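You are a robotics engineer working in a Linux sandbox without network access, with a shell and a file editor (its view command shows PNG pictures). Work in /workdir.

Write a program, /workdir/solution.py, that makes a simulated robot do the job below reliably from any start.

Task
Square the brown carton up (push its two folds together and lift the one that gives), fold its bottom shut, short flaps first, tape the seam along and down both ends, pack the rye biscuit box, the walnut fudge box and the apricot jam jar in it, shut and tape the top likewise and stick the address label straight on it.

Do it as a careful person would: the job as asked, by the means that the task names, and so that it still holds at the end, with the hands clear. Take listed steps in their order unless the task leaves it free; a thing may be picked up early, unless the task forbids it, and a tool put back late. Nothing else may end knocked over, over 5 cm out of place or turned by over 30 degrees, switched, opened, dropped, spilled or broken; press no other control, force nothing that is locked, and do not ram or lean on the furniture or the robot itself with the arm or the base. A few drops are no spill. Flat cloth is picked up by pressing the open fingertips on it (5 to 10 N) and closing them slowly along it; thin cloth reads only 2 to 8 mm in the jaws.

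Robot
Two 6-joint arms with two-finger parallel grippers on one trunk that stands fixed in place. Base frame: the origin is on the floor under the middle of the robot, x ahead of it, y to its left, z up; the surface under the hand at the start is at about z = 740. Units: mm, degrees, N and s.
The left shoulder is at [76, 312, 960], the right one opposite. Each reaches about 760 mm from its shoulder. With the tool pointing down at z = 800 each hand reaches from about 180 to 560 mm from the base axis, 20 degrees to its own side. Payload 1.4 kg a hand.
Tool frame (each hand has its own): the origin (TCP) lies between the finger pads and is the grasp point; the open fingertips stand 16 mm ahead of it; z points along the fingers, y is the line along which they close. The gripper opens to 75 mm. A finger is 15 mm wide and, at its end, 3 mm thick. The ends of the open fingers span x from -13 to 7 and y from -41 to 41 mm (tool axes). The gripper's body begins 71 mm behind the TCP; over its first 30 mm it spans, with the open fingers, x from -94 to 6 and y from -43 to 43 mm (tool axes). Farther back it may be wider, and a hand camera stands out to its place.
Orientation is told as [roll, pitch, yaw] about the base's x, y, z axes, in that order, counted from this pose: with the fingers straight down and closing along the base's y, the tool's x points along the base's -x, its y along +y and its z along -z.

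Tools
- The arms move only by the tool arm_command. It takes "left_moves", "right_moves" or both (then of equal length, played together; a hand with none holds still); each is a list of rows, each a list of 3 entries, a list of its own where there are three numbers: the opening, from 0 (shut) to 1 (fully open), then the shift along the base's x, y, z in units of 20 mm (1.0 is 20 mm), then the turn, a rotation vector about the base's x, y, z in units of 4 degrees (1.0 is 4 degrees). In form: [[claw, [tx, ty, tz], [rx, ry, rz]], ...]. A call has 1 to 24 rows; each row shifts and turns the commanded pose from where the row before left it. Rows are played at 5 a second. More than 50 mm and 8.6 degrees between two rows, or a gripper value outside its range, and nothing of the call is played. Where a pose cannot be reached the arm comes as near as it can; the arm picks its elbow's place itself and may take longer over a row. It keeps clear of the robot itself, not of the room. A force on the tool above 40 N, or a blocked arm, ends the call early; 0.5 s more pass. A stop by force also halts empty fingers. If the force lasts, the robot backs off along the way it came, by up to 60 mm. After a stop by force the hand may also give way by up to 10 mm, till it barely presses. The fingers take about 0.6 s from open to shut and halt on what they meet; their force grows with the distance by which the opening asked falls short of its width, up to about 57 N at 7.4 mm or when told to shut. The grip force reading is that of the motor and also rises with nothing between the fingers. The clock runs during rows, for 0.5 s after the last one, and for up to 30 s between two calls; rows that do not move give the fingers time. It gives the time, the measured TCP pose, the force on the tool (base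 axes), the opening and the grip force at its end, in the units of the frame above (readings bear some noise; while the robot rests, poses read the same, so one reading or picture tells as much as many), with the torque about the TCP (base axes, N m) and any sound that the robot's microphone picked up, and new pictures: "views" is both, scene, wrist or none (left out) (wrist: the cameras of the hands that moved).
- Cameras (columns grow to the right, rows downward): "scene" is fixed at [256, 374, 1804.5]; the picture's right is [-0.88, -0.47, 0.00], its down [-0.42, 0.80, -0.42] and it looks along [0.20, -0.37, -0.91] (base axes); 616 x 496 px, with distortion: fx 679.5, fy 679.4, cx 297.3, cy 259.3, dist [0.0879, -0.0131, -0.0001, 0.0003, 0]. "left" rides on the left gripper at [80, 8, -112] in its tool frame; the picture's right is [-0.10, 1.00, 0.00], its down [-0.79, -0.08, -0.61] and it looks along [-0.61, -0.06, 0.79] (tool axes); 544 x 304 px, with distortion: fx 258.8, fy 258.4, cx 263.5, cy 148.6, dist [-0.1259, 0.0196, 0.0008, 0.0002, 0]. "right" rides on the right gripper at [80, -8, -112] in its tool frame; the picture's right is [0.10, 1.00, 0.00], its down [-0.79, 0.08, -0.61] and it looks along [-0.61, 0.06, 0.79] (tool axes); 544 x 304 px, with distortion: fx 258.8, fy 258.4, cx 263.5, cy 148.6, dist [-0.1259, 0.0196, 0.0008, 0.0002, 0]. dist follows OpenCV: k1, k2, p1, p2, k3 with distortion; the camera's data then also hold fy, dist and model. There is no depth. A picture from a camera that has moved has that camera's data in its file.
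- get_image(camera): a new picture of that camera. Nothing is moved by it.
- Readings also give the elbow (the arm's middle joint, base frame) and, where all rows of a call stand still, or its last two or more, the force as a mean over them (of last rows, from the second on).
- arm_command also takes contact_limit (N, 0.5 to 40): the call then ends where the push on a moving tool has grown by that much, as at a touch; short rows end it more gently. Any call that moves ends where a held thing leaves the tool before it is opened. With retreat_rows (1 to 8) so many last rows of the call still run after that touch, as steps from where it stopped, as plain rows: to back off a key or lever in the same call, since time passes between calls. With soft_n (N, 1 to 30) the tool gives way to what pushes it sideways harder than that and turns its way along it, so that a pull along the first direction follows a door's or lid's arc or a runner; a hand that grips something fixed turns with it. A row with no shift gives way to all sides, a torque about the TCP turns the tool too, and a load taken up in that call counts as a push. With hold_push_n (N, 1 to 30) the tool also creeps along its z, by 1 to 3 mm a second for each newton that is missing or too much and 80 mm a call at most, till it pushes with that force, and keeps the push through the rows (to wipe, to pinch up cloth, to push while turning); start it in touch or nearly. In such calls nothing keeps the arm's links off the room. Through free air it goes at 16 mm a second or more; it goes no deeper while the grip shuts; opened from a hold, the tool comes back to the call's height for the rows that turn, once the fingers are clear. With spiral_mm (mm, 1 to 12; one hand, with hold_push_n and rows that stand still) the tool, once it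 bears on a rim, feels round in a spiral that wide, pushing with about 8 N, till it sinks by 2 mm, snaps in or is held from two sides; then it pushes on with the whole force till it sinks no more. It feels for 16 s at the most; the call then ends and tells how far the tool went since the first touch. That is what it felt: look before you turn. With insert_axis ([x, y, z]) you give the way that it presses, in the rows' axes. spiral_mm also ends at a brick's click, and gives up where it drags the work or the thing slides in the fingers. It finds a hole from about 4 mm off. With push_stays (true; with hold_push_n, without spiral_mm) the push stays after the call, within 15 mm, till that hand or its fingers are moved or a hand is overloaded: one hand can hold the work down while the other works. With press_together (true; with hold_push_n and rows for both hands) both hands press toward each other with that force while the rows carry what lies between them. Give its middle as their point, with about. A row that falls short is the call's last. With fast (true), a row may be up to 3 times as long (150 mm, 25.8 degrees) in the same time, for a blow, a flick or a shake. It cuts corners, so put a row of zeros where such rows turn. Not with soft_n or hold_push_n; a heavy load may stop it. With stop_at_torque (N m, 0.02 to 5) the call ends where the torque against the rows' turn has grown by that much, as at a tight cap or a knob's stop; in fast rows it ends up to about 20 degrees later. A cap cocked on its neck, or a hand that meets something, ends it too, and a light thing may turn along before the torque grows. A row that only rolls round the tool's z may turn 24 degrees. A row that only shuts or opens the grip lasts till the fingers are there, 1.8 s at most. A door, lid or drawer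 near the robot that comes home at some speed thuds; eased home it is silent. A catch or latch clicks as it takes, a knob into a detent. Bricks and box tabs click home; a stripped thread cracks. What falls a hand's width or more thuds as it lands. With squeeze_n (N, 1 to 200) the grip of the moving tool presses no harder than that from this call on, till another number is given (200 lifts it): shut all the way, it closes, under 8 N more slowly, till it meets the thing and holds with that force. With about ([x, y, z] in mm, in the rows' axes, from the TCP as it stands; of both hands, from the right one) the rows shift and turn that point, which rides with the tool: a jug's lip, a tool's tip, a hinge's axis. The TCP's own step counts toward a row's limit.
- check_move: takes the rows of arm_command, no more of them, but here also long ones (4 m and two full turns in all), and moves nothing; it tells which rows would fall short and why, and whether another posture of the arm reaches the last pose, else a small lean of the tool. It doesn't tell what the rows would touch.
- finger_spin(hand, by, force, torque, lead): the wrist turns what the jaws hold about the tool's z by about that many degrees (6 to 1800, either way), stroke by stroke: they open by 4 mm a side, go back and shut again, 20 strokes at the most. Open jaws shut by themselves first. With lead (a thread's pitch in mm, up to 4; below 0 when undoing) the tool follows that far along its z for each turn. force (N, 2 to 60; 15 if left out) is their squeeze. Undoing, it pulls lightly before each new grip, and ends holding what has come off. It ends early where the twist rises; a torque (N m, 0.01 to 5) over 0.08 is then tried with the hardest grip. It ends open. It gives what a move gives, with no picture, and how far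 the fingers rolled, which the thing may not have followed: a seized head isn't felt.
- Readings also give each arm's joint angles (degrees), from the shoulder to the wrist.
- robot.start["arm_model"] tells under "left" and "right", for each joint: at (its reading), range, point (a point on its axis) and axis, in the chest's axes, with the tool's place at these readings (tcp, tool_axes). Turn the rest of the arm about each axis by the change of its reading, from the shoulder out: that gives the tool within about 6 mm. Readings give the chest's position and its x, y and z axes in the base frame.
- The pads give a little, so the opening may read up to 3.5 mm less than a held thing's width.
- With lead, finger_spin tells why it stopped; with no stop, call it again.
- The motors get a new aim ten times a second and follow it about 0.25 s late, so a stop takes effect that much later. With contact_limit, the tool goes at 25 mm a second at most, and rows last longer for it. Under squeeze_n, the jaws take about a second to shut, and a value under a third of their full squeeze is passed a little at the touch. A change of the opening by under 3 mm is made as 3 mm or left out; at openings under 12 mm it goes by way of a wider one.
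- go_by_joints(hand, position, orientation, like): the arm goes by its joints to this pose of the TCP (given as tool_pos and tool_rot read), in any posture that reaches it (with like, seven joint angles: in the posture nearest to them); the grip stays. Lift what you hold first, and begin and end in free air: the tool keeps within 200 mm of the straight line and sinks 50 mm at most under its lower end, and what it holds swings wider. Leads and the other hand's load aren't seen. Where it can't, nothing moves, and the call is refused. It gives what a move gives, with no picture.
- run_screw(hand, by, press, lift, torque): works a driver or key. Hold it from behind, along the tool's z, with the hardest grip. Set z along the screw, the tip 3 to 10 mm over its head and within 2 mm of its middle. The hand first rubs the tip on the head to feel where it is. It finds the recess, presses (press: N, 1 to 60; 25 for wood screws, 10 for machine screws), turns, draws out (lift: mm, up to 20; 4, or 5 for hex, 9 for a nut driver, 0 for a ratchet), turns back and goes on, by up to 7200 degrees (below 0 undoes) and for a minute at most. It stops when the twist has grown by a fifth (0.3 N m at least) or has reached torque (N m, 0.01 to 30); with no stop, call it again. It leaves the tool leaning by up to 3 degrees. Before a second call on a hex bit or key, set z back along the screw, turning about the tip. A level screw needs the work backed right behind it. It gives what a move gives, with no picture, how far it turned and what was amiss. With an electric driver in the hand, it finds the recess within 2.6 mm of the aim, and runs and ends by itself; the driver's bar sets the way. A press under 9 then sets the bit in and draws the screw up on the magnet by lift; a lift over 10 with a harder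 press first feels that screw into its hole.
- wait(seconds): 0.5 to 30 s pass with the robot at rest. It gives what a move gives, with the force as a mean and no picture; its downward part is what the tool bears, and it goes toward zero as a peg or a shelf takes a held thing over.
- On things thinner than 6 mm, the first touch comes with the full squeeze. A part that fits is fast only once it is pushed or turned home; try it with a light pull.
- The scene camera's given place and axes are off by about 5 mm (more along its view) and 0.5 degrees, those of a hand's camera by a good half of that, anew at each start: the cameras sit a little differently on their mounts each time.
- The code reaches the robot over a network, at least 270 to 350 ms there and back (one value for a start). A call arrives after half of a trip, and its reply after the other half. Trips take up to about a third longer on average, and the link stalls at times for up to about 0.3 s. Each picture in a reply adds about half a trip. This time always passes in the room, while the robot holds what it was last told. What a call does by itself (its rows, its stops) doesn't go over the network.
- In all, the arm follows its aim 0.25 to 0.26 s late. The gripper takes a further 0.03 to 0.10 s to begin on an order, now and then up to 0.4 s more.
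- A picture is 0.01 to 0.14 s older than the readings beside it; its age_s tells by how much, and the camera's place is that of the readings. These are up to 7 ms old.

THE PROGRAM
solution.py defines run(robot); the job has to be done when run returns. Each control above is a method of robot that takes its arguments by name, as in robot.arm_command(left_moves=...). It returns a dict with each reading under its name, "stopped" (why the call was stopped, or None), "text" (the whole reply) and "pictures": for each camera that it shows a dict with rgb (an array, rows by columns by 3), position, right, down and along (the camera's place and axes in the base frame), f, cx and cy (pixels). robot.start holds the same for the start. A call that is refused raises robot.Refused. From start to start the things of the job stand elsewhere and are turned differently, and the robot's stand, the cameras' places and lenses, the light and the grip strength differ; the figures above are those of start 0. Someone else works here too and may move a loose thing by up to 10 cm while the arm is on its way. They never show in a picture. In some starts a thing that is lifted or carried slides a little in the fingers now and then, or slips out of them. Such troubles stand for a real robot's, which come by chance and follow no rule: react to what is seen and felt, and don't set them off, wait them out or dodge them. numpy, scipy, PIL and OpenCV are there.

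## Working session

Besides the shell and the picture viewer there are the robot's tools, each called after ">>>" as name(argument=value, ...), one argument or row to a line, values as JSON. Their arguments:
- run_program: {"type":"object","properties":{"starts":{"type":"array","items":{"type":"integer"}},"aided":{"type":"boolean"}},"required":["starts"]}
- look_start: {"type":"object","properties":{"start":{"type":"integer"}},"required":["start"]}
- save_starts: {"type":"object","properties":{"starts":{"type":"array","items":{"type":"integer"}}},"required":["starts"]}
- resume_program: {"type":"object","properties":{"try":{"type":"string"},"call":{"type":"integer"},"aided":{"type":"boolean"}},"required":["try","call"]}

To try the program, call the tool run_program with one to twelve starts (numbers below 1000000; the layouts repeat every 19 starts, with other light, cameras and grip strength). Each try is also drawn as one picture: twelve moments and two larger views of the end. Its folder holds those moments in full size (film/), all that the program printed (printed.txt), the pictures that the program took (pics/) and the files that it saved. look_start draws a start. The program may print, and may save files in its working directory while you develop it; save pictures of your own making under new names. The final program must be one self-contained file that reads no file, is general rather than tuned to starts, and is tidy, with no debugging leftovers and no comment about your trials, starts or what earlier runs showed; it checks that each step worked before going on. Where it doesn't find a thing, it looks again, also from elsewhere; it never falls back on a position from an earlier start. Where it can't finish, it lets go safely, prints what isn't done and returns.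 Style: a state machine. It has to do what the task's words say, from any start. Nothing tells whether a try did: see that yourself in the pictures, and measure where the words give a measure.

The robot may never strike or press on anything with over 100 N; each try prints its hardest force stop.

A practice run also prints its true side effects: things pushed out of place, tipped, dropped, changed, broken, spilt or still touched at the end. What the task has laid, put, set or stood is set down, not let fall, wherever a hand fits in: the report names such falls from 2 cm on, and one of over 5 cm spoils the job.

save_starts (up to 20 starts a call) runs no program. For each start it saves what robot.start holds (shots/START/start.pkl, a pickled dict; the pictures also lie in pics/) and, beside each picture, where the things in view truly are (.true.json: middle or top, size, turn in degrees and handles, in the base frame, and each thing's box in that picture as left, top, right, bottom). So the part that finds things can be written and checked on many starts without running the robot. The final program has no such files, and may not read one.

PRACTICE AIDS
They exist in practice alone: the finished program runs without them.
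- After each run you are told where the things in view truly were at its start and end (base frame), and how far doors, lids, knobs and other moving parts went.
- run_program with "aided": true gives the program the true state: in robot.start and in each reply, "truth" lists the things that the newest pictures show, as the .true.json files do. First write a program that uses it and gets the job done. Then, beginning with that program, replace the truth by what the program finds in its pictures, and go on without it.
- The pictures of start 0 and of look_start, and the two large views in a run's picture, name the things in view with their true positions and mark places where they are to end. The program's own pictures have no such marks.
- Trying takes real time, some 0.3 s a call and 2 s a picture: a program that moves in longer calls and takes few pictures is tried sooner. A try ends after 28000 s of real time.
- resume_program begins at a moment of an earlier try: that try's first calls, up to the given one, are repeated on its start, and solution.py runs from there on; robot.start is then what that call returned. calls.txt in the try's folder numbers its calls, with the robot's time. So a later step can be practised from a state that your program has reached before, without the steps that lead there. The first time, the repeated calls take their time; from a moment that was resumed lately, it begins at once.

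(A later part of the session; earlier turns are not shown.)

```bash
cd /workdir; cat > dev/tab2.py <<'E'
import json,pickle,numpy as np
for s in range(19):
    T={}
    for c in ('scene','left','right'):
        for t in json.load(open(f'shots/{s}/pics/000_{c}.true.json'))['things']: T[t['name']]=t
    print(s,[ (k[13:],t['centre'],t.get('pivot'),t.get('now')) for k,t in T.items() if 'wall' in k], T.get('parcel leaflet'), T.get('brown carton inside'))
for s in (2,4,9,12):
    T={}
    for c in ('scene','left','right'):
        for t in json.load(open(f'shots/{s}/pics/000_{c}.true.json'))['things']: T[t['name']]=t
    print(s)
    for k,t in T.items():
        if 'carton' in k: print('  ',{a:b for a,b in t.items() if a!='box'})
E
python3 dev/tab2.py; python3 -c "
from PIL import Image
im=Image.open('shots/17/pics/000_scene.png').crop((310,0,616,330)); im.resize((im.width*4,im.height*4),Image.LANCZOS).save('v/a.png')
im=Image.open('shots/12/pics/000_scene.png').crop((370,170,616,430)); im.resize((im.width*4,im.height*4),Image.LANCZOS).save('v/b.png')
"
```

```text
0 [('back wall', [455.0, -175.0, 751.0], [448.0, -275.0, 749.0], 178.0), ('left wall', [466.0, 0.0, 748.0], [461.0, -75.0, 749.0], 2.0)] None {'name': 'brown carton inside', 'top': [417.0, -23.0, 818.0], 'size': [188.0, 138.0], 'yaw': -94.0}
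1 [('back wall', [267.0, -28.0, 751.0], [219.0, -115.0, 749.0], 178.0), ('left wall', [353.0, 125.0, 748.0], [316.0, 59.0, 749.0], 2.0)] {'name': 'parcel leaflet', 'centre': [653.0, 90.0, 873.0], 'size': [420.0, 193.0, 265.0], 'yaw': -90.0, 'tilt': 0, 'foot_top_z': [740.0, 1005.0], 'box': [181, 187, 412, 329]} {'name': 'brown carton inside', 'top': [299.0, 126.0, 818.0], 'size': [188.0, 138.0], 'yaw': -119.0}
2 [('back wall', [392.0, -2.0, 751.0], [399.0, -102.0, 749.0], 178.0), ('left wall', [380.0, 172.0, 748.0], [385.0, 98.0, 749.0], 2.0)] None {'name': 'brown carton inside', 'top': [335.0, 144.0, 818.0], 'size': [188.0, 138.0], 'yaw': -86.0}
3 [('back wall', [325.0, -109.0, 751.0], [295.0, -205.0, 749.0], 178.0), ('left wall', [378.0, 58.0, 748.0], [355.0, -14.0, 749.0], 2.0)] None {'name': 'brown carton inside', 'top': [325.0, 48.0, 818.0], 'size': [188.0, 138.0], 'yaw': -107.0}
4 [('back wall', [423.0, 48.0, 751.0], [432.0, -52.0, 749.0], 178.0), ('left wall', [408.0, 222.0, 748.0], [415.0, 148.0, 749.0], 2.0)] {'name': 'parcel leaflet', 'centre': [691.0, 33.0, 873.0], 'size': [420.0, 193.0, 265.0], 'yaw': -95.0, 'tilt': 0, 'foot_top_z': [740.0, 1005.0], 'box': [107, 204, 325, 330]} {'name': 'brown carton inside', 'top': [363.0, 193.0, 818.0], 'size': [188.0, 138.0], 'yaw': -85.0}
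5 [('back wall', [298.0, -60.0, 751.0], [263.0, -153.0, 749.0], 178.0), ('left wall', [359.0, 104.0, 748.0], [333.0, 34.0, 749.0], 2.0)] {'name': 'parcel leaflet', 'centre': [660.0, 48.0, 873.0], 'size': [420.0, 193.0, 265.0], 'yaw': -91.0, 'tilt': 0, 'foot_top_z': [740.0, 1005.0], 'box': [176, 183, 396, 329]} {'name': 'brown carton inside', 'top': [306.0, 97.0, 818.0], 'size': [188.0, 138.0], 'yaw': -110.0}
6 [('back wall', [374.0, 26.0, 751.0], [358.0, -73.0, 749.0], 178.0), ('left wall', [402.0, 198.0, 748.0], [390.0, 124.0, 749.0], 2.0)] None {'name': 'brown carton inside', 'top': [352.0, 181.0, 818.0], 'size': [188.0, 138.0], 'yaw': -99.0}
7 [('back wall', [359.0, -125.0, 751.0], [360.0, -225.0, 749.0], 178.0), ('left wall', [359.0, 50.0, 748.0], [359.0, -25.0, 749.0], 2.0)] None {'name': 'brown carton inside', 'top': [312.0, 25.0, 818.0], 'size': [188.0, 138.0], 'yaw': -90.0}
8 [('back wall', [335.0, -23.0, 751.0], [344.0, -122.0, 749.0], 178.0), ('left wall', [321.0, 152.0, 748.0], [327.0, 77.0, 749.0], 2.0)] {'name': 'parcel leaflet', 'centre': [639.0, 38.0, 873.0], 'size': [420.0, 193.0, 265.0], 'yaw': -90.0, 'tilt': 0, 'foot_top_z': [740.0, 1005.0], 'box': [91, 179, 328, 330]} {'name': 'brown carton inside', 'top': [276.0, 123.0, 818.0], 'size': [188.0, 138.0], 'yaw': -85.0}
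9 [('back wall', [489.0, 36.0, 751.0], [502.0, -64.0, 749.0], 178.0), ('left wall', [467.0, 209.0, 748.0], [477.0, 135.0, 749.0], 2.0)] None {'name': 'brown carton inside', 'top': [423.0, 178.0, 818.0], 'size': [188.0, 138.0], 'yaw': -83.0}
10 [('back wall', [479.0, -95.0, 751.0], [495.0, -193.0, 749.0], 178.0), ('left wall', [452.0, 78.0, 748.0], [464.0, 4.0, 749.0], 2.0)] None {'name': 'brown carton inside', 'top': [410.0, 46.0, 818.0], 'size': [188.0, 138.0], 'yaw': -81.0}
11 [('back wall', [354.0, -10.0, 751.0], [324.0, -106.0, 749.0], 178.0), ('left wall', [407.0, 156.0, 748.0], [385.0, 85.0, 749.0], 2.0)] {'name': 'parcel leaflet', 'centre': [705.0, 30.0, 873.0], 'size': [420.0, 193.0, 265.0], 'yaw': -90.0, 'tilt': 0, 'foot_top_z': [740.0, 1005.0], 'box': [179, 215, 383, 329]} {'name': 'brown carton inside', 'top': [355.0, 147.0, 818.0], 'size': [188.0, 138.0], 'yaw': -108.0}
12 [('left wall', [465.0, 168.0, 748.0], [498.0, 101.0, 749.0], 2.0), ('back wall', [542.0, 11.0, 751.0], [586.0, -79.0, 749.0], 178.0)] None {'name': 'brown carton inside', 'top': [433.0, 125.0, 818.0], 'size': [188.0, 138.0], 'yaw': -64.0}
13 [('back wall', [320.0, -87.0, 751.0], [276.0, -176.0, 749.0], 178.0), ('left wall', [399.0, 70.0, 748.0], [365.0, 3.0, 749.0], 2.0)] {'name': 'parcel leaflet', 'centre': [684.0, 47.0, 873.0], 'size': [420.0, 193.0, 265.0], 'yaw': -90.0, 'tilt': 0, 'foot_top_z': [740.0, 1005.0], 'box': [193, 203, 428, 330]} {'name': 'brown carton inside', 'top': [346.0, 68.0, 818.0], 'size': [188.0, 138.0], 'yaw': -117.0}
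14 [('back wall', [362.0, -65.0, 751.0], [374.0, -165.0, 749.0], 178.0), ('left wall', [341.0, 108.0, 748.0], [350.0, 34.0, 749.0], 2.0)] {'name': 'parcel leaflet', 'centre': [669.0, -6.0, 873.0], 'size': [420.0, 193.0, 265.0], 'yaw': -94.0, 'tilt': 0, 'foot_top_z': [740.0, 1005.0], 'box': [132, 182, 380, 327]} {'name': 'brown carton inside', 'top': [297.0, 78.0, 818.0], 'size': [188.0, 138.0], 'yaw': -83.0}
15 [('back wall', [413.0, -62.0, 751.0], [363.0, -149.0, 749.0], 178.0), ('right wall', [400.0, -84.0, 744.0], [438.0, -19.0, 743.0], 2.0), ('left wall', [500.0, 89.0, 748.0], [463.0, 24.0, 749.0], 2.0)] None {'name': 'brown carton inside', 'top': [446.0, 91.0, 818.0], 'size': [188.0, 138.0], 'yaw': -120.0}
16 [('back wall', [306.0, -76.0, 751.0], [269.0, -169.0, 749.0], 178.0), ('left wall', [371.0, 87.0, 748.0], [343.0, 17.0, 749.0], 2.0)] None {'name': 'brown carton inside', 'top': [318.0, 81.0, 818.0], 'size': [188.0, 138.0], 'yaw': -112.0}
17 [('left wall', [418.0, 139.0, 748.0], [379.0, 75.0, 749.0], 2.0), ('back wall', [328.0, -11.0, 751.0], [277.0, -97.0, 749.0], 178.0)] None {'name': 'brown carton inside', 'top': [365.0, 142.0, 818.0], 'size': [188.0, 138.0], 'yaw': -121.0}
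18 [('back wall', [361.0, 15.0, 751.0], [367.0, -85.0, 749.0], 178.0), ('left wall', [352.0, 190.0, 748.0], [356.0, 115.0, 749.0], 2.0)] {'name': 'parcel leaflet', 'centre': [673.0, 76.0, 873.0], 'size': [420.0, 193.0, 265.0], 'yaw': -95.0, 'tilt': 0, 'foot_top_z': [740.0, 1005.0], 'box': [144, 202, 396, 327]} {'name': 'brown carton inside', 'top': [306.0, 162.0, 818.0], 'size': [188.0, 138.0], 'yaw': -87.0}
2
   {'name': 'brown carton', 'centre': [382.0, 147.0, 742.0], 'size': [200.0, 106.0, 4.0], 'yaw': -86.0, 'tilt': 0, 'foot_top_z': [740.0, 743.0]}
   {'name': 'brown carton inside', 'top': [335.0, 144.0, 818.0], 'size': [188.0, 138.0], 'yaw': -86.0}
   {'name': 'brown carton back bottom flap', 'centre': [301.0, -8.0, 751.0], 'handles': [[273.0, -42.0, 751.0]], 'moves': 'turns', 'axis': [0.07, -1.0, 0.0], 'pivot': [339.0, -6.0, 751.0], 'now': 0.0, 'shut_open': [90.0, 0.0]}
   {'name': 'brown carton back wall', 'centre': [392.0, -2.0, 751.0], 'moves': 'turns', 'axis': [-1.0, -0.07, 0.0], 'pivot': [399.0, -102.0, 749.0], 'now': 178.0, 'shut_open': [90.0, 0.0]}
   {'name': 'brown carton front bottom flap', 'centre': [291.0, 141.0, 742.0], 'handles': [[259.0, 172.0, 742.0]], 'moves': 'turns', 'axis': [-0.07, 1.0, 0.0], 'pivot': [329.0, 144.0, 742.0], 'now': 0.0, 'shut_open': [90.0, 0.0]}
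   {'name': 'brown carton left bottom flap', 'centre': [293.0, 167.0, 748.0], 'handles': [[265.0, 141.0, 749.0]], 'moves': 'turns', 'axis': [0.07, -1.0, 0.03], 'pivot': [331.0, 169.0, 748.0], 'now': 0.0, 'shut_open': [90.0, 0.0]}
   {'name': 'brown carton left wall', 'centre': [380.0, 172.0, 748.0], 'moves': 'turns', 'axis': [-1.0, -0.07, 0.0], 'pivot': [385.0, 98.0, 749.0], 'now': 2.0, 'shut_open': [90.0, 0.0]}
   {'name': 'brown carton back top flap', 'centre': [483.0, 4.0, 751.0], 'handles': [[513.0, 6.0, 751.0]], 'moves': 'turns', 'axis': [-0.07, 1.0, 0.0], 'pivot': [445.0, 1.0, 751.0], 'now': 0.0, 'shut_open': [90.0, 0.0]}
   {'name': 'brown carton left top flap', 'centre': [468.0, 178.0, 748.0], 'handles': [[497.0, 180.0, 748.0]], 'moves': 'turns', 'axis': [-0.07, 1.0, -0.03], 'pivot': [430.0, 176.0, 748.0], 'now': 0.0, 'shut_open': [90.0, 0.0]}
   {'name': 'brown carton front top flap', 'centre': [473.0, 153.0, 742.0], 'handles': [[503.0, 155.0, 742.0]], 'moves': 'turns', 'axis': [0.07, -1.0, 0.0], 'pivot': [435.0, 151.0, 742.0], 'now': 0.0, 'shut_open': [90.0, 0.0]}
4
   {'name': 'brown carton', 'centre': [410.0, 197.0, 742.0], 'size': [200.0, 106.0, 4.0], 'yaw': -85.0, 'tilt': 0, 'foot_top_z': [740.0, 743.0]}
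   {'name': 'brown carton inside', 'top': [363.0, 193.0, 818.0], 'size': [188.0, 138.0], 'yaw': -85.0}
   {'name': 'brown carton back bottom flap', 'centre': [332.0, 40.0, 751.0], 'handles': [[305.0, 5.0, 751.0]], 'moves': 'turns', 'axis': [0.08, -1.0, 0.0], 'pivot': [370.0, 43.0, 751.0], 'now': 0.0, 'shut_open': [90.0, 0.0]}
   {'name': 'brown carton back wall', 'centre': [423.0, 48.0, 751.0], 'moves': 'turns', 'axis': [-1.0, -0.08, 0.0], 'pivot': [432.0, -52.0, 749.0], 'now': 178.0, 'shut_open': [90.0, 0.0]}
   {'name': 'brown carton front bottom flap', 'centre': [319.0, 189.0, 742.0], 'handles': [[287.0, 219.0, 742.0]], 'moves': 'turns', 'axis': [-0.08, 1.0, 0.0], 'pivot': [357.0, 193.0, 742.0], 'now': 0.0, 'shut_open': [90.0, 0.0]}
   {'name': 'brown carton left bottom flap', 'centre': [321.0, 215.0, 748.0], 'handles': [[293.0, 188.0, 749.0]], 'moves': 'turns', 'axis': [0.08, -1.0, 0.03], 'pivot': [359.0, 218.0, 748.0], 'now': 0.0, 'shut_open': [90.0, 0.0]}
   {'name': 'brown carton left wall', 'centre': [408.0, 222.0, 748.0], 'moves': 'turns', 'axis': [-1.0, -0.08, 0.0], 'pivot': [415.0, 148.0, 749.0], 'now': 2.0, 'shut_open': [90.0, 0.0]}
   {'name': 'brown carton back top flap', 'centre': [514.0, 56.0, 751.0], 'handles': [[544.0, 58.0, 751.0]], 'moves': 'turns', 'axis': [-0.08, 1.0, 0.0], 'pivot': [476.0, 52.0, 751.0], 'now': 0.0, 'shut_open': [90.0, 0.0]}
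   {'name': 'brown carton left top flap', 'centre': [495.0, 230.0, 748.0], 'handles': [[525.0, 232.0, 748.0]], 'moves': 'turns', 'axis': [-0.08, 1.0, -0.03], 'pivot': [457.0, 226.0, 748.0], 'now': 0.0, 'shut_open': [90.0, 0.0]}
   {'name': 'brown carton front top flap', 'centre': [501.0, 205.0, 742.0], 'handles': [[531.0, 208.0, 742.0]], 'moves': 'turns', 'axis': [0.08, -1.0, 0.0], 'pivot': [463.0, 202.0, 742.0], 'now': 0.0, 'shut_open': [90.0, 0.0]}
9
   {'name': 'brown carton', 'centre': [470.0, 184.0, 742.0], 'size': [200.0, 106.0, 4.0], 'yaw': -83.0, 'tilt': 0, 'foot_top_z': [740.0, 743.0]}
   {'name': 'brown carton inside', 'top': [423.0, 178.0, 818.0], 'size': [188.0, 138.0], 'yaw': -83.0}
   {'name': 'brown carton back bottom flap', 'centre': [399.0, 24.0, 751.0], 'handles': [[373.0, -12.0, 751.0]], 'moves': 'turns', 'axis': [0.13, -0.99, 0.0], 'pivot': [437.0, 29.0, 751.0], 'now': 0.0, 'shut_open': [90.0, 0.0]}
   {'name': 'brown carton left bottom flap', 'centre': [380.0, 198.0, 748.0], 'handles': [[354.0, 170.0, 749.0]], 'moves': 'turns', 'axis': [0.13, -0.99, 0.03], 'pivot': [418.0, 203.0, 748.0], 'now': 0.0, 'shut_open': [90.0, 0.0]}
   {'name': 'brown carton front bottom flap', 'centre': [379.0, 172.0, 742.0], 'handles': [[346.0, 201.0, 742.0]], 'moves': 'turns', 'axis': [-0.13, 0.99, 0.0], 'pivot': [417.0, 177.0, 742.0], 'now': 0.0, 'shut_open': [90.0, 0.0]}
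   {'name': 'brown carton back wall', 'centre': [489.0, 36.0, 751.0], 'moves': 'turns', 'axis': [-0.99, -0.13, 0.0], 'pivot': [502.0, -64.0, 749.0], 'now': 178.0, 'shut_open': [90.0, 0.0]}
   {'name': 'brown carton left wall', 'centre': [467.0, 209.0, 748.0], 'moves': 'turns', 'axis': [-0.99, -0.13, 0.0], 'pivot': [477.0, 135.0, 749.0], 'now': 2.0, 'shut_open': [90.0, 0.0]}
   {'name': 'brown carton back top flap', 'centre': [580.0, 47.0, 751.0], 'handles': [[609.0, 51.0, 751.0]], 'moves': 'turns', 'axis': [-0.13, 0.99, 0.0], 'pivot': [542.0, 42.0, 751.0], 'now': 0.0, 'shut_open': [90.0, 0.0]}
   {'name': 'brown carton left top flap', 'centre': [554.0, 220.0, 748.0], 'handles': [[583.0, 224.0, 748.0]], 'moves': 'turns', 'axis': [-0.13, 0.99, -0.03], 'pivot': [516.0, 216.0, 748.0], 'now': 0.0, 'shut_open': [90.0, 0.0]}
   {'name': 'brown carton front top flap', 'centre': [561.0, 196.0, 742.0], 'handles': [[590.0, 200.0, 742.0]], 'moves': 'turns', 'axis': [0.13, -0.99, 0.0], 'pivot': [523.0, 191.0, 742.0], 'now': 0.0, 'shut_open': [90.0, 0.0]}
12
   {'name': 'brown carton', 'centre': [476.0, 146.0, 742.0], 'size': [200.0, 106.0, 4.0], 'yaw': -64.0, 'tilt': 0, 'foot_top_z': [740.0, 743.0]}
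   {'name': 'brown carton inside', 'top': [433.0, 125.0, 818.0], 'size': [188.0, 138.0], 'yaw': -64.0}
   {'name': 'brown carton front bottom flap', 'centre': [394.0, 106.0, 742.0], 'handles': [[353.0, 122.0, 742.0]], 'moves': 'turns', 'axis': [-0.44, 0.9, 0.0], 'pivot': [428.0, 122.0, 742.0], 'now': 0.0, 'shut_open': [90.0, 0.0]}
   {'name': 'brown carton back bottom flap', 'centre': [460.0, -29.0, 751.0], 'handles': [[447.0, -71.0, 751.0]], 'moves': 'turns', 'axis': [0.44, -0.9, 0.0], 'pivot': [494.0, -12.0, 751.0], 'now': 0.0, 'shut_open': [90.0, 0.0]}
   {'name': 'brown carton left bottom flap', 'centre': [386.0, 130.0, 748.0], 'handles': [[370.0, 95.0, 749.0]], 'moves': 'turns', 'axis': [0.44, -0.9, 0.03], 'pivot': [420.0, 147.0, 748.0], 'now': 0.0, 'shut_open': [90.0, 0.0]}
   {'name': 'brown carton left wall', 'centre': [465.0, 168.0, 748.0], 'moves': 'turns', 'axis': [-0.9, -0.44, 0.0], 'pivot': [498.0, 101.0, 749.0], 'now': 2.0, 'shut_open': [90.0, 0.0]}
   {'name': 'brown carton left top flap', 'centre': [543.0, 207.0, 748.0], 'handles': [[570.0, 220.0, 748.0]], 'moves': 'turns', 'axis': [-0.44, 0.9, -0.03], 'pivot': [509.0, 190.0, 748.0], 'now': 0.0, 'shut_open': [90.0, 0.0]}
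   {'name': 'brown carton back wall', 'centre': [542.0, 11.0, 751.0], 'moves': 'turns', 'axis': [-0.9, -0.44, 0.0], 'pivot': [586.0, -79.0, 749.0], 'now': 178.0, 'shut_open': [90.0, 0.0]}
   {'name': 'brown carton front top flap', 'centre': [558.0, 186.0, 742.0], 'handles': [[584.0, 199.0, 742.0]], 'moves': 'turns', 'axis': [0.44, -0.9, 0.0], 'pivot': [523.0, 169.0, 742.0], 'now': 0.0, 'shut_open': [90.0, 0.0]}
   {'name': 'brown carton back top flap', 'centre': [624.0, 51.0, 751.0], 'handles': [[650.0, 64.0, 751.0]], 'moves': 'turns', 'axis': [-0.44, 0.9, 0.0], 'pivot': [589.0, 35.0, 751.0], 'now': 0.0, 'shut_open': [90.0, 0.0]}
```

View /workdir/v/a.png

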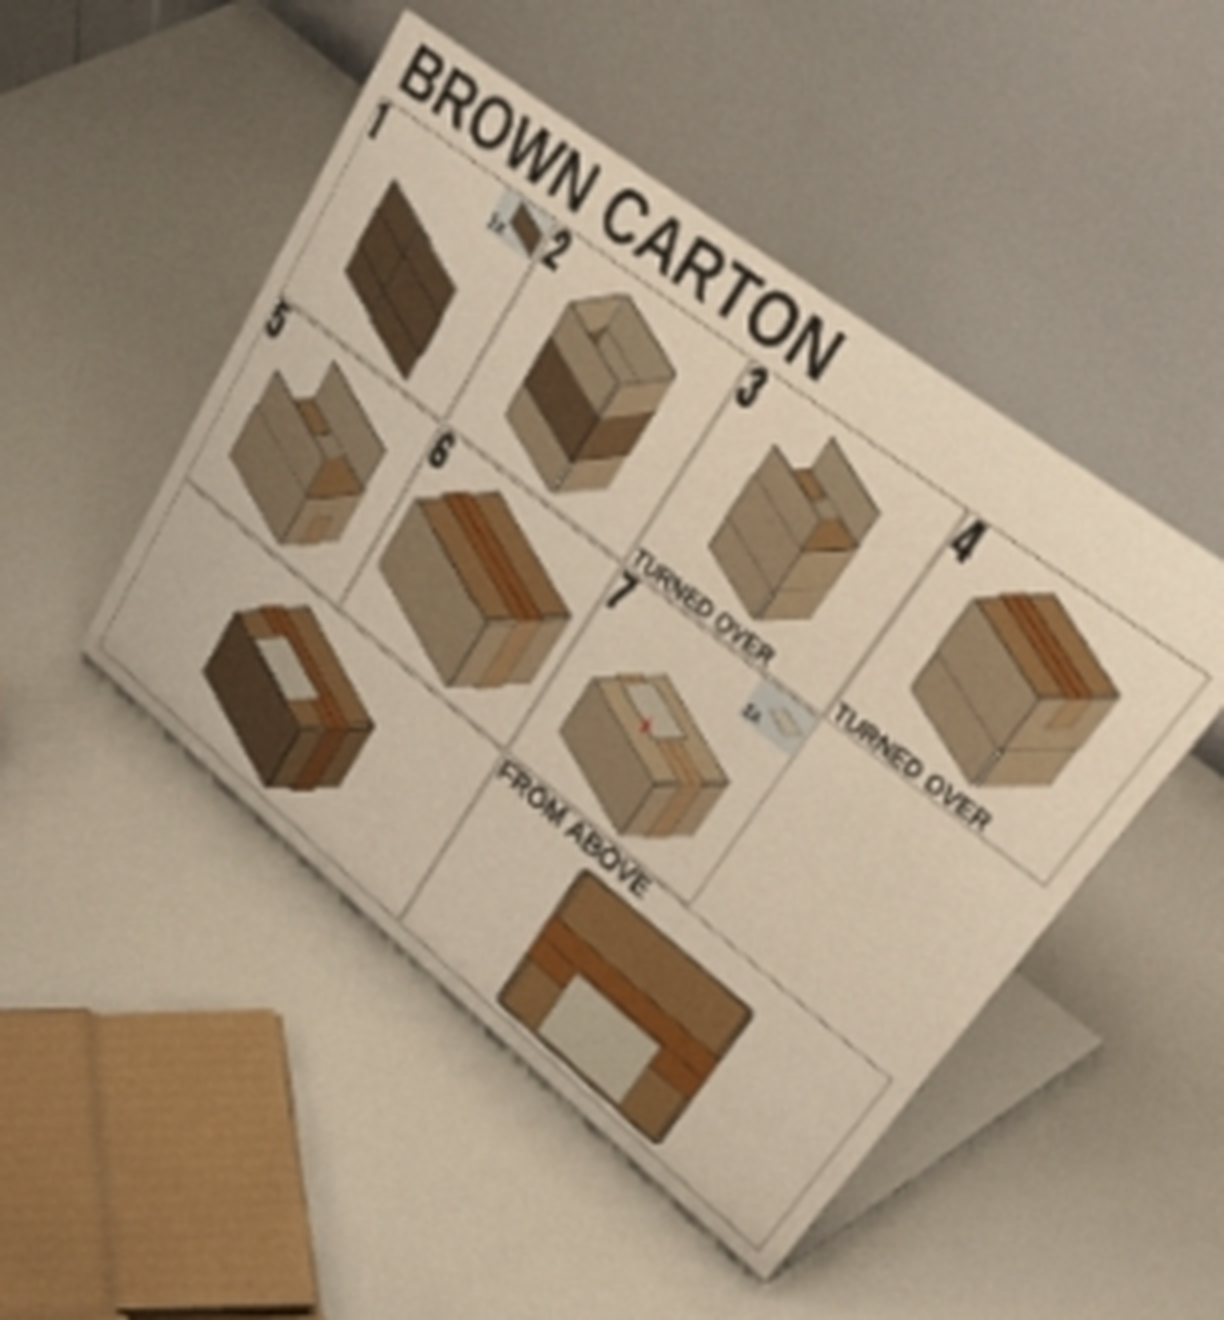

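View /workdir/v/b.png

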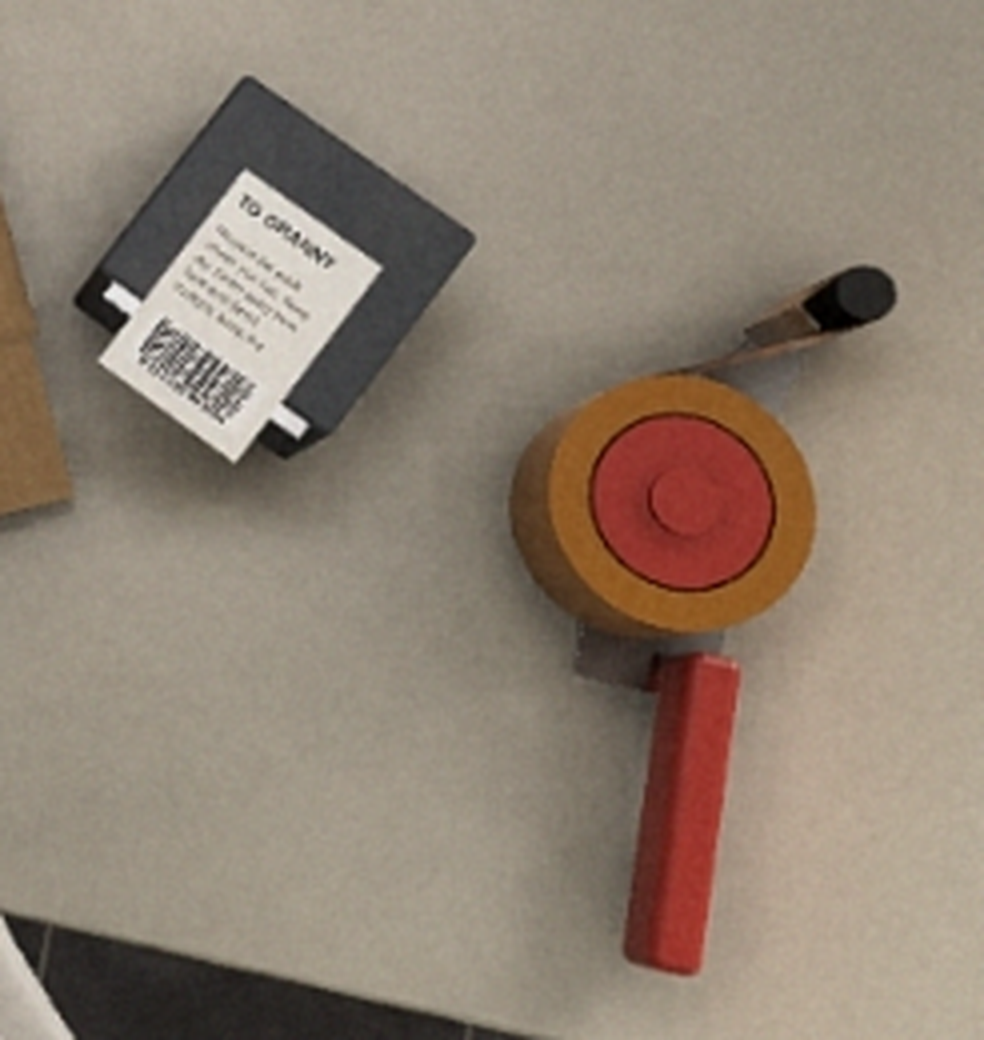

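```bash
cd /workdir; cat > solution.py <<'E'
import numpy as np, os, sys, time
from scipy.spatial.transform import Rotation as Rot
R0=np.diag([-1.,1,-1])
def run(robot):
    print(os.getcwd(), os.listdir('.'), sys.version, __file__ if '__file__' in globals() else None)
    print([a for a in dir(robot) if not a.startswith('_')])
    print(robot.start.keys())
    z=[0,0,0]
    r=robot.arm_command(right_moves=[[1,z,z]]*2); print(r['text']); print(r.keys())
    r=robot.arm_command(right_moves=[[1,z,z]]*2); print(r['right_tool_pos'])
    r=robot.arm_command(right_moves=[[1,z,z]]*2); print(r['right_tool_pos'])
    r=robot.arm_command(right_moves=[[1,[0,-2,0],z]]*8,left_moves=[[1,[0,1,0],z]]*8,views='both'); print(r['text'])
    r=robot.arm_command(right_moves=[[1,[0,2,0],z]]*8); print(r['right_tool_pos'],r['right_tool_rot'])
    r=robot.arm_command(right_moves=[[1,[0,-2,0],z]]*8); print(r['right_tool_pos'],r['right_tool_rot'])
    r=robot.check_move(right_moves=[[1,[30,0,0],z]]); print(r)
    r=robot.arm_command(right_moves=[[1,[0.6,0,-0.6],[0,1,0]]]*8,views='wrist'); print(r['text'])
    r=robot.get_image(camera='scene'); print(r.keys(), r['text'])
    r=robot.wait(seconds=1); print(r['text'])
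    print(r.get('truth'))
E
```

```text
(no output)
```

>>> run_program(
  starts=[7],
  aided=true,
)

```text
start 7: the program ran to its end; ended at 17 s after 10 calls; force stops 0; side effects: none; picture: runs/002_start7/film.png
truly, at the start (base frame, mm): brown carton middle [359.0, 25.0, 742.0], turned -90.0 degrees; rye biscuit box middle [400.0, 240.0, 760.0], turned -90.0 degrees; brown carton inside top [312.0, 25.0, 818.0], turned -90.0 degrees; walnut fudge box middle [305.0, 212.0, 758.0], turned -80.0 degrees; apricot jam jar middle [495.0, 230.0, 765.0], turned -90.0 degrees; address label middle [485.0, -320.0, 815.0], turned -90.0 degrees; brown carton back wall middle [359.0, -125.0, 751.0], turned to 178.0 degrees (shut 90.0, open 0.0); brown carton back bottom flap middle [268.0, -125.0, 751.0], turned to 0.0 degrees (shut 90.0, open 0.0); brown carton back top flap middle [451.0, -125.0, 751.0], turned to 0.0 degrees (shut 90.0, open 0.0); brown carton front bottom flap middle [268.0, 25.0, 742.0], turned to 0.0 degrees (shut 90.0, open 0.0); brown carton left wall middle [359.0, 50.0, 748.0], turned to 2.0 degrees (shut 90.0, open 0.0); brown carton left bottom flap middle [272.0, 50.0, 748.0], turned to 0.0 degrees (shut 90.0, open 0.0); brown carton left top flap middle [447.0, 50.0, 748.0], turned to 0.0 degrees (shut 90.0, open 0.0); brown carton front top flap middle [451.0, 25.0, 742.0], turned to 0.0 degrees (shut 90.0, open 0.0); label feeder middle [515.0, -320.0, 777.0], turned -90.0 degrees; red tape gun middle [386.0, -455.0, 769.0], turned 0.0 degrees
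truly, at the end (base frame, mm): brown carton middle [359.0, 25.0, 742.0], turned -90.0 degrees; rye biscuit box middle [400.0, 240.0, 760.0], turned -90.0 degrees; brown carton inside top [312.0, 25.0, 818.0], turned -90.0 degrees; walnut fudge box middle [305.0, 212.0, 758.0], turned -80.0 degrees; apricot jam jar middle [495.0, 230.0, 765.0], turned -90.0 degrees; address label middle [485.0, -320.0, 815.0], turned -90.0 degrees; red tape gun middle [386.0, -455.0, 769.0], turned 0.0 degrees; label feeder middle [515.0, -320.0, 777.0], turned -90.0 degrees; brown carton right wall middle [360.0, -150.0, 744.0], turned to 2.0 degrees (shut 90.0, open 0.0); brown carton right top flap middle [447.0, -150.0, 744.0], turned to -0.0 degrees (shut 90.0, open 0.0); brown carton right bottom flap middle [272.0, -150.0, 744.0], turned to -0.0 degrees (shut 90.0, open 0.0); brown carton back wall middle [359.0, -125.0, 751.0], turned to 178.0 degrees (shut 90.0, open 0.0); brown carton back top flap middle [451.0, -125.0, 751.0], turned to 0.0 degrees (shut 90.0, open 0.0); brown carton back bottom flap middle [268.0, -125.0, 751.0], turned to 0.0 degrees (shut 90.0, open 0.0); brown carton left wall middle [359.0, 50.0, 748.0], turned to 2.0 degrees (shut 90.0, open 0.0); brown carton left bottom flap middle [272.0, 50.0, 748.0], turned to 0.0 degrees (shut 90.0, open 0.0)
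truly, parts that move: brown carton back wall turns from 90 (shut) to 0 (open) degrees: 178 at the start, 178 to 178 on the way, 178 at the end; brown carton back bottom flap turns from 90 (shut) to 0 (open) degrees: 0 at the start, 0 to 0 on the way, 0 at the end; brown carton back top flap turns from 90 (shut) to 0 (open) degrees: 0 at the start, 0 to 0 on the way, 0 at the end; brown carton front bottom flap turns from 90 (shut) to 0 (open) degrees: 0 at the start, 0 to 0 on the way, 0 at the end; brown carton left wall turns from 90 (shut) to 0 (open) degrees: 2 at the start, 2 to 2 on the way, 2 at the end; brown carton left bottom flap turns from 90 (shut) to 0 (open) degrees: 0 at the start, 0 to 0 on the way, 0 at the end; brown carton left top flap turns from 90 (shut) to 0 (open) degrees: 0 at the start, 0 to 0 on the way, 0 at the end; brown carton front top flap turns from 90 (shut) to 0 (open) degrees: 0 at the start, 0 to 0 on the way, 0 at the end
18.0], 'size': [188.0, 138.0], 'yaw': -90.0}, {'name': 'walnut fudge box', 'centre': [305.0, 212.0, 758.0], 'size': [105.0, 52.0, 36.0], 'yaw': -80.0, 'tilt': 0, 'foot_top_z': [740.0, 776.0]}, {'name': 'apricot jam jar', 'centre': [495.0, 230.0, 765.0], 'size': [54.0, 54.0, 50.0], 'yaw': -90.0, 'tilt': 0, 'foot_top_z': [740.0, 790.0]}, {'name': 'address label', 'centre': [485.0, -320.0, 815.0], 'size': [70.0, 105.0, 0.0], 'yaw': -90.0, 'tilt': 0, 'foot_top_z': [814.0, 816.0]}, {'name': 'red tape gun', 'centre': [386.0, -455.0, 769.0], 'size': [307.0, 125.0, 58.0], 'yaw': 0.0, 'tilt': 0, 'foot_top_z': [740.0, 798.0], 'handles': [[292.0, -472.0, 769.0]]}, {'name': 'label feeder', 'centre': [515.0, -320.0, 777.0], 'size': [120.0, 118.0, 75.0], 'yaw': -90.0, 'tilt': 0, 'foot_top_z': [740.0, 815.0]}, {'name': 'brown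 carton right wall', 'centre': [360.0, -150.0, 744.0], 'moves': 'turns', 'axis': [-1.0, 0.0, 0.0], 'pivot': [359.0, -75.0, 743.0], 'now': 2.0, 'shut_open': [90.0, 0.0]}, {'name': 'brown carton right top flap', 'centre': [447.0, -150.0, 744.0], 'handles': [[477.0, -150.0, 744.0]], 'moves': 'turns', 'axis': [0.0, -1.0, 0.03], 'pivot': [409.0, -150.0, 744.0], 'now': -0.0, 'shut_open': [90.0, 0.0]}, {'name': 'brown carton right bottom flap', 'centre': [272.0, -150.0, 744.0], 'handles': [[242.0, -126.0, 744.0]], 'moves': 'turns', 'axis': [0.0, 1.0, -0.03], 'pivot': [310.0, -150.0, 744.0], 'now': -0.0, 'shut_open': [90.0, 0.0]}, {'name': 'brown carton back wall', 'centre': [359.0, -125.0, 751.0], 'moves': 'turns', 'axis': [-1.0, 0.0, 0.0], 'pivot': [360.0, -225.0, 749.0], 'now': 178.0, 'shut_open': [90.0, 0.0]}, {'name': 'brown carton back top flap', 'centre': [451.0, -125.0, 751.0], 'handles': [[481.0, -125.0, 751.0]], 'moves': 'turns', 'axis': [0.0, 1.0, 0.0], 'pivot': [413.0, -125.0, 751.0], 'now': 0.0, 'shut_open': [90.0, 0.0]}, {'name': 'brown carton back bottom flap', 'centre': [268.0, -125.0, 751.0], 'handles': [[238.0, -157.0, 751.0]], 'moves': 'turns', 'axis': [0.0, -1.0, 0.0], 'pivot': [306.0, -125.0, 751.0], 'now': 0.0, 'shut_open': [90.0, 0.0]}, {'name': 'brown carton left wall', 'centre': [359.0, 50.0, 748.0], 'moves': 'turns', 'axis': [-1.0, 0.0, 0.0], 'pivot': [359.0, -25.0, 749.0], 'now': 2.0, 'shut_open': [90.0, 0.0]}, {'name': 'brown carton left bottom flap', 'centre': [272.0, 50.0, 748.0], 'handles': [[242.0, 26.0, 749.0]], 'moves': 'turns', 'axis': [0.0, -1.0, 0.03], 'pivot': [310.0, 50.0, 748.0], 'now': 0.0, 'shut_open': [90.0, 0.0]}]
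```

```bash
cd /workdir; ls -R runs | head -60; cut -c1-900 runs/002_start7/printed.txt; cat runs/002_start7/calls.txt | cut -c1-300
```

```text
runs:
002_start7

runs/002_start7:
calls.txt
film
film.png
pics
printed.txt
solution.py

runs/002_start7/film:
00_0s.png
01_0s.png
02_6s.png
03_6s.png
04_6s.png
05_12s.png
06_12s.png
07_15s.png
08_15s.png
09_15s.png
10_17s.png
11_17s.png

runs/002_start7/pics:
000_left.json
000_left.png
000_right.json
000_right.png
000_scene.json
000_scene.png
004_left.json
004_left.png
004_right.json
004_right.png
004_scene.json
004_scene.png
009_right.json
009_right.png
010_scene.json
010_scene.png
/workdir/runs/002_start7 ['.link', 'solution.py', 'printed.txt', 'pics'] 3.13.15 (main, Aug  5 2026, 12:25:43) [GCC 15.3.0] solution.py
['Refused', 'start']
dict_keys(['stopped', 'text', 'time_s', 'left_tool_pos', 'left_tool_rot', 'left_ft_force', 'left_wrist_torque', 'left_finger_gap', 'left_grip_force', 'left_joint angles', 'left_elbow', 'right_tool_pos', 'right_tool_rot', 'right_ft_force', 'right_wrist_torque', 'right_finger_gap', 'right_grip_force', 'right_joint angles', 'right_elbow', 'chest position', 'chest axes', 'truth', 'pictures', 'arm_model'])
time_s: 1.1
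left_tool_pos: [339.3, 202.1, 956.6]
left_tool_rot: [-0.4, -0.2, -0.3]
left_ft_force: [-0.5, -0.1, 0.6]
left_mean force: [-0.17, 0.19, 0.32]
left_wrist_torque: [-0.02, 0.0, -0.04]
left_finger_gap: 75.0
left_grip_force: 0.0
left_joint angles: [16.7, 14.3, 0.0, 93.7, 71.7, 89.7, 16.4]
left_elbow: [142.0, 275.0, 1215.9]
right_tool_pos: [315.6, -109.6, 957.1]
right_tool_rot: [0.5, -0.1, 0.1]
right_ft_force: [0.1, -0.7, -0.5]
right_mean force: [0.18, -0.05, 0.14]
right_wrist_torque: [0.03, 0.02, 0.01]
right_finger_gap: 75.0
right_grip_force: 0.0
right_joint angles: [32.3, 18.0, 0.0, 88.8, 72.8, 89.7, 32.2]
right_elbow: [146.1, -245.9, 1210.9]
right joints allow a turn about the tool's z of: [80.0, -160.0]
chest position: [0.1, 0.1, 960.1]
chest axes: [[1.0, 0.0, 0.0], [0.0, 1.0, 0.0], [0.0, 0.0, 1.0]]
dict_keys(['stopped', 'text', 'time_s', 'left_tool_pos', 'left_tool_rot', 'left_ft_force', 'left_mean force', 'left_wrist_torque', 'left_finger_gap', 'left_grip_force', 'left_joint angles', 'left_elbow', 'right_tool_pos', 'right_tool_rot', 'right_ft_force', 'right_mean force', 'right_wrist_torque', 'right_finger_gap', 'right_grip_force', 'right_joint angles', 'right_elbow', "right joints allow a turn about the tool's z of", 'chest position', 'chest axes', 'truth', 'pictures'])
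[315.6, -109.6, 957.1]
[315.6, -109.6, 957.1]
time_s: 6.1
left_tool_pos: [338.8, 362.3, 956.1]
left_tool_rot: [0.0, -0.1, 0.0]
left_ft_force: [-1.8, -0.7, -0.8]
left_wrist_torque: [0.04, 0.04, 0.01]
left_finger_gap: 75.0
left_grip_force: 0.0
left_joint angles: [-10.9, 12.4, 0.0, 96.2, 71.3, 90.0, -10.9]
left_elbow: [135.1, 315.0, 1218.0]
right_tool_pos: [316.2, -430.0, 958.2]
right_tool_rot: [0.1, -0.2, -0.1]
right_ft_force: [-3.0, 0.3, -0.8]
right_wrist_torque: [-0.04, 0.02, 0.01]
right_finger_gap: 75.0
right_grip_force: 0.1
right_joint angles: [-23.5, 12.0, 0.0, 96.2, 71.6, 89.8, -23.5]
right_elbow: [128.8, -330.0, 1218.1]
left joints allow a turn about the tool's z of: [110.0, -130.0]
right joints allow a turn about the tool's z of: [150.0, -90.0]
chest position: [0.1, 0.1, 960.1]
chest axes: [[1.0, 0.0, 0.0], [0.0, 1.0, 0.0], [0.0, 0.0, 1.0]]
[317.5, -109.3, 957.2] [0.8, -0.1, 0.3]
[315.8, -430.5, 958.0] [0.1, -0.2, -0.1]
{'stopped': None, 'text': 'right hand would fall short: row 1 (row 1: joint 4 at its end (1 is at the shoulder); short by 463.0 mm and 0.0 degrees; no clear posture reaches the last pose from here)', 'right hand would fall short': 'row 1 (row 1: joint 4 at its end (1 is at the shoulder); short by 463.0 mm and 0.0 degrees; no clear posture reaches the last pose from here)', 'truth': [{'name': 'brown carton', 'centre': [359.0, 25.0, 742.0], 'size': [200.0, 106.0, 4.0], 'yaw': -90.0, 'tilt': 0, 'foot_top_z': [740.0, 743.0]}, {'name': 'rye biscuit box', 'centre': [400.0, 240.0, 760.0], 'size': [115.0, 55.0, 40.0], 'yaw': -90.0, 'tilt': 0, 'foot_top_z': [740.0, 780.0]}, {'name': 'brown carton inside', 'top': [312.0, 25.0, 818.0], 'size': [188.0, 138.0], 'yaw': -90.0}, {'name': 'walnut fudge box', 'centre': [305.0, 212.0, 758.0], 'size': [105.0, 52.0, 36.0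], 'yaw': -80.0, 'tilt': 0, 'foot_top_
time_s: 14.1
left_tool_pos: [339.5, 362.8, 956.5]
left_tool_rot: [0.0, -0.2, 0.0]
left_ft_force: [-2.1, 0.6, -0.6]
left_wrist_torque: [-0.02, 0.02, 0.03]
left_finger_gap: 75.0
left_grip_force: 0.0
left_joint angles: [-11.0, 12.6, 0.0, 95.9, 71.3, 90.0, -11.0]
left_elbow: [135.9, 314.9, 1217.9]
right_tool_pos: [378.1, -429.1, 893.8]
right_tool_rot: [0.6, 20.2, 0.3]
right_ft_force: [-4.2, 0.5, 0.1]
right_wrist_torque: [0.03, -0.02, -0.01]
right_finger_gap: 75.0
right_grip_force: 0.0
right_joint angles: [-17.3, 46.6, 0.0, 65.5, 87.3, 95.5, -16.6]
right_elbow: [261.9, -363.1, 1141.0]
right hand out of reach, approached as far as the arm can: row 6 (row 6: joint 4 at its end (1 is at the shoulder); short by 12.0 mm and 3.0 degrees)
right joints allow a turn about the tool's z of: [140.0, -100.0]
chest position: [0.1, 0.1, 960.1]
chest axes: [[1.0, 0.0, 0.0], [0.0, 1.0, 0.0], [0.0, 0.0, 1.0]]
dict_keys(['stopped', 'text', 'taken', 'truth', 'pictures']) taken
time_s: 16.6
left_tool_pos: [339.5, 362.8, 956.5]
left_tool_rot: [0.0, -0.2, 0.0]
left_ft_force: [-1.6, 0.0, -0.9]
left_mean force: [-1.29, -0.3, -0.41]
left_wrist_torque: [0.03, 0.02, 0.01]
left_finger_gap: 75.0
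left_grip_force: 0.1
left_joint angles: [-11.0, 12.6, 0.0, 95.9, 71.3, 90.0, -11.0]
left_elbow: [135.9, 314.9, 1217.9]
right_tool_pos: [378.2, -429.1, 893.8]
right_tool_rot: [0.6, 20.2, 0.3]
right_ft_force: [-4.0, 0.8, 0.1]
right_mean force: [-3.33, 0.63, -0.16]
right_wrist_torque: [0.02, -0.02, -0.01]
right_finger_gap: 75.0
right_grip_force: 0.0
right_joint angles: [-17.3, 46.6, 0.0, 65.5, 87.3, 95.5, -16.6]
right_elbow: [261.9, -363.1, 1141.0]
chest position: [0.1, 0.1, 960.1]
chest axes: [[1.0, 0.0, 0.0], [0.0, 1.0, 0.0], [0.0, 0.0, 1.0]]
[{'name': 'brown carton', 'centre': [359.0, 25.0, 742.0], 'size': [200.0, 106.0, 4.0], 'yaw': -90.0, 'tilt': 0, 'foot_top_z': [740.0, 743.0]}, {'name': 'rye biscuit box', 'centre': [400.0, 240.0, 760.0], 'size': [115.0, 55.0, 40.0], 'yaw': -90.0, 'tilt': 0, 'foot_top_z': [740.0, 780.0]}, {'name': 'brown carton inside', 'top': [312.0, 25.0, 818.0], 'size': [188.0, 138.0], 'yaw': -90.0}, {'name': 'walnut fudge box', 'centre': [305.0, 212.0, 758.0], 'size': [105.0, 52.0, 36.0], 'yaw': -80.0, 'tilt': 0, 'foot_top_z': [740.0, 776.0]}, {'name': 'apricot jam jar', 'centre': [495.0, 230.0, 765.0], 'size': [54.0, 54.0, 50.0], 'yaw': -90.0, 'tilt': 0, 'foot_top_z': [740.0, 790.0]}, {'name': 'address label', 'centre': [485.0, -320.0, 815.0], 'size': [70.0, 105.0, 0.0], 'yaw': -90.0, 'tilt': 0, 'foot_top_z': [814.0, 816.0]}, {'name': 'red tape gun', 'centre': [386.0, -455.0, 769.0], 'size': [307.0, 
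1 1.1 s arm_command
2 2.4 s arm_command
3 3.6 s arm_command
4 6.1 s arm_command
5 9.1 s arm_command
6 11.6 s arm_command
7 12.0 s check_move
8 14.1 s arm_command
9 14.6 s get_image
10 16.6 s wait
```

View /workdir/runs/002_start7/film.png

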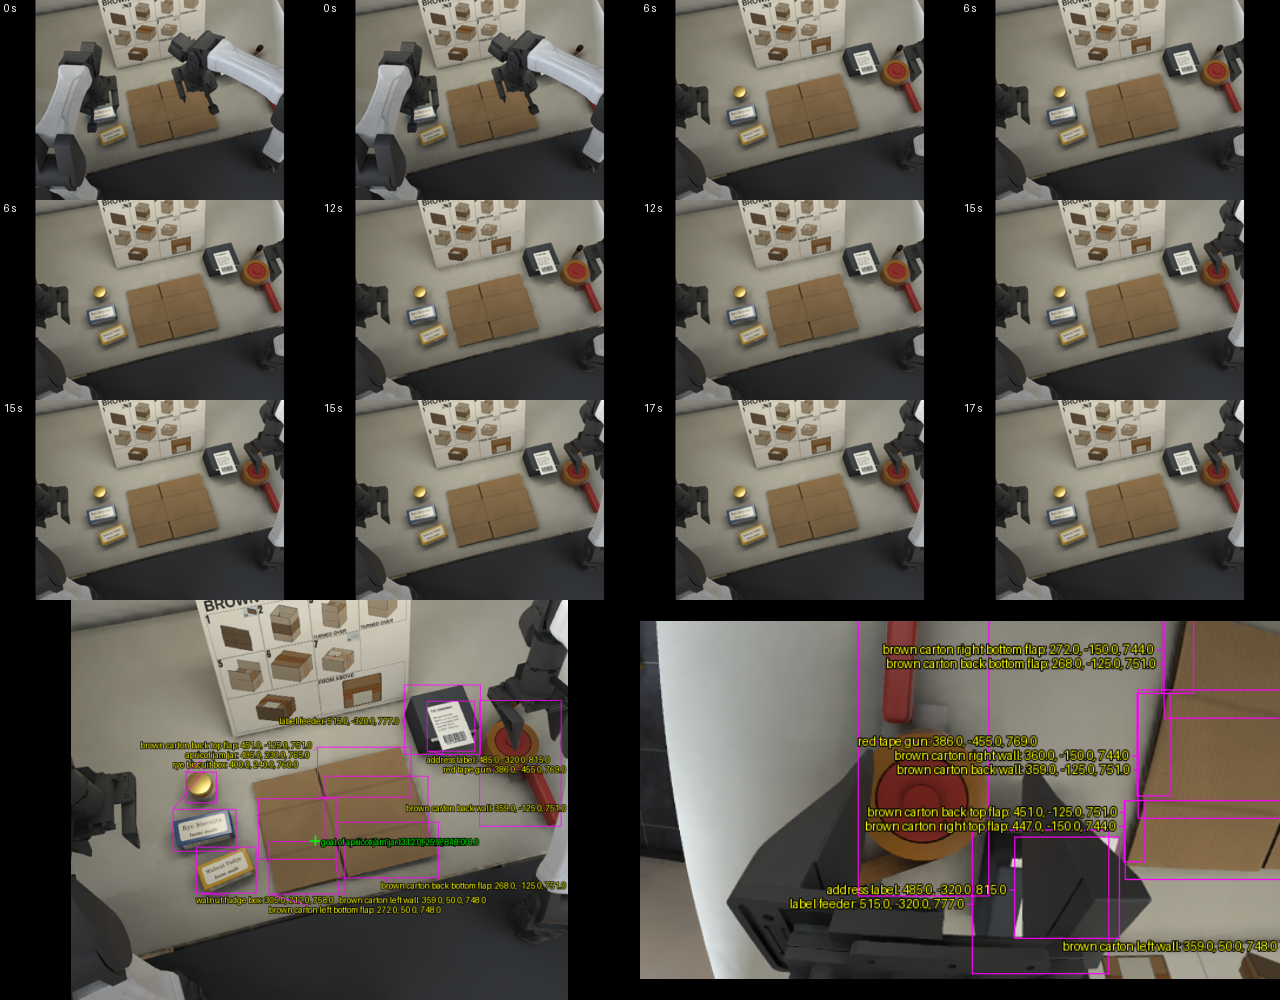

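```bash
cd /workdir; pip list 2>/dev/null | head -50; python3 - <<'E'
import pickle,numpy as np
from scipy.spatial.transform import Rotation as Rot
np.set_printoptions(precision=1,suppress=True)
for s in (0,7):
  d=pickle.load(open(f'shots/{s}/start.pkl','rb'))
  for h in ('left','right'):
    m=d['arm_model'][h]
    # zero config
    q=np.array([0,0,0,90,0,90,0.])
    R=np.eye(3);t=np.zeros(3)
    for i in range(7):
        a=np.array(m['axis'][i]);p=np.array(m['point'][i])
        if i==2: continue
        print(h,i,R@p+t,R@a)
        Ri=Rot.from_rotvec(a/np.linalg.norm(a)*np.radians(q[i]-m['at'][i])).as_matrix()
        t=t+R@(p-Ri@p);R=R@Ri
    print(R@np.array(m['tcp'])+t,(R@np.array(m['tool_axes']).T).T.round(2).tolist())
E
```

```text
left 0 [ 60.  300.  -40.9] [ 0.  0. -1.]
left 1 [ 80.  299.9  -0. ] [-0.  1.  0.]
left 3 [ 80. 300. 264.] [-0.  1. -0.]
left 4 [325.  299.9 324. ] [-0.  1.  0.]
left 5 [399.  300.  363.5] [0. 0. 1.]
left 6 [434.3 300.  324. ] [-1. -0. -0.]
[565.3 300.  280. ] [[0.0, 0.0, -1.0], [-0.0, 1.0, 0.0], [1.0, 0.0, 0.0]]
right 0 [  60.  -300.   -40.9] [0. 0. 1.]
right 1 [  80. -300.    0.] [0. 1. 0.]
right 3 [  79.9 -300.   264. ] [0. 1. 0.]
right 4 [ 325.  -300.   324.1] [0. 1. 0.]
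right 5 [ 399.  -300.   363.5] [ 0. -0. -1.]
right 6 [ 434.3 -300.1  324.1] [ 1. -0.  0.]
[ 565.3 -300.1  280. ] [[0.0, -0.0, -1.0], [0.0, 1.0, -0.0], [1.0, -0.0, 0.0]]
left 0 [ 60.  300.  -40.9] [ 0.  0. -1.]
left 1 [ 80.  299.9  -0. ] [0. 1. 0.]
left 3 [ 80. 300. 264.] [0. 1. 0.]
left 4 [325. 300. 324.] [0. 1. 0.]
left 5 [399.  300.  363.4] [-0.  0.  1.]
left 6 [434.3 300.  324. ] [-1.  0. -0.]
[565.3 300.  279.9] [[0.0, -0.0, -1.0], [0.0, 1.0, 0.0], [1.0, -0.0, 0.0]]
right 0 [  60.  -300.   -40.9] [0. 0. 1.]
right 1 [  80. -300.    0.] [-0.  1.  0.]
right 3 [  80.  -300.   263.9] [-0.  1.  0.]
right 4 [ 325.  -299.9  324. ] [-0.  1.  0.]
right 5 [ 399.  -300.   363.5] [-0. -0. -1.]
right 6 [ 434.3 -300.   324.1] [1. 0. 0.]
[ 565.3 -299.9  280.1] [[0.0, -0.0, -1.0], [-0.0, 1.0, -0.0], [1.0, 0.0, 0.0]]
```

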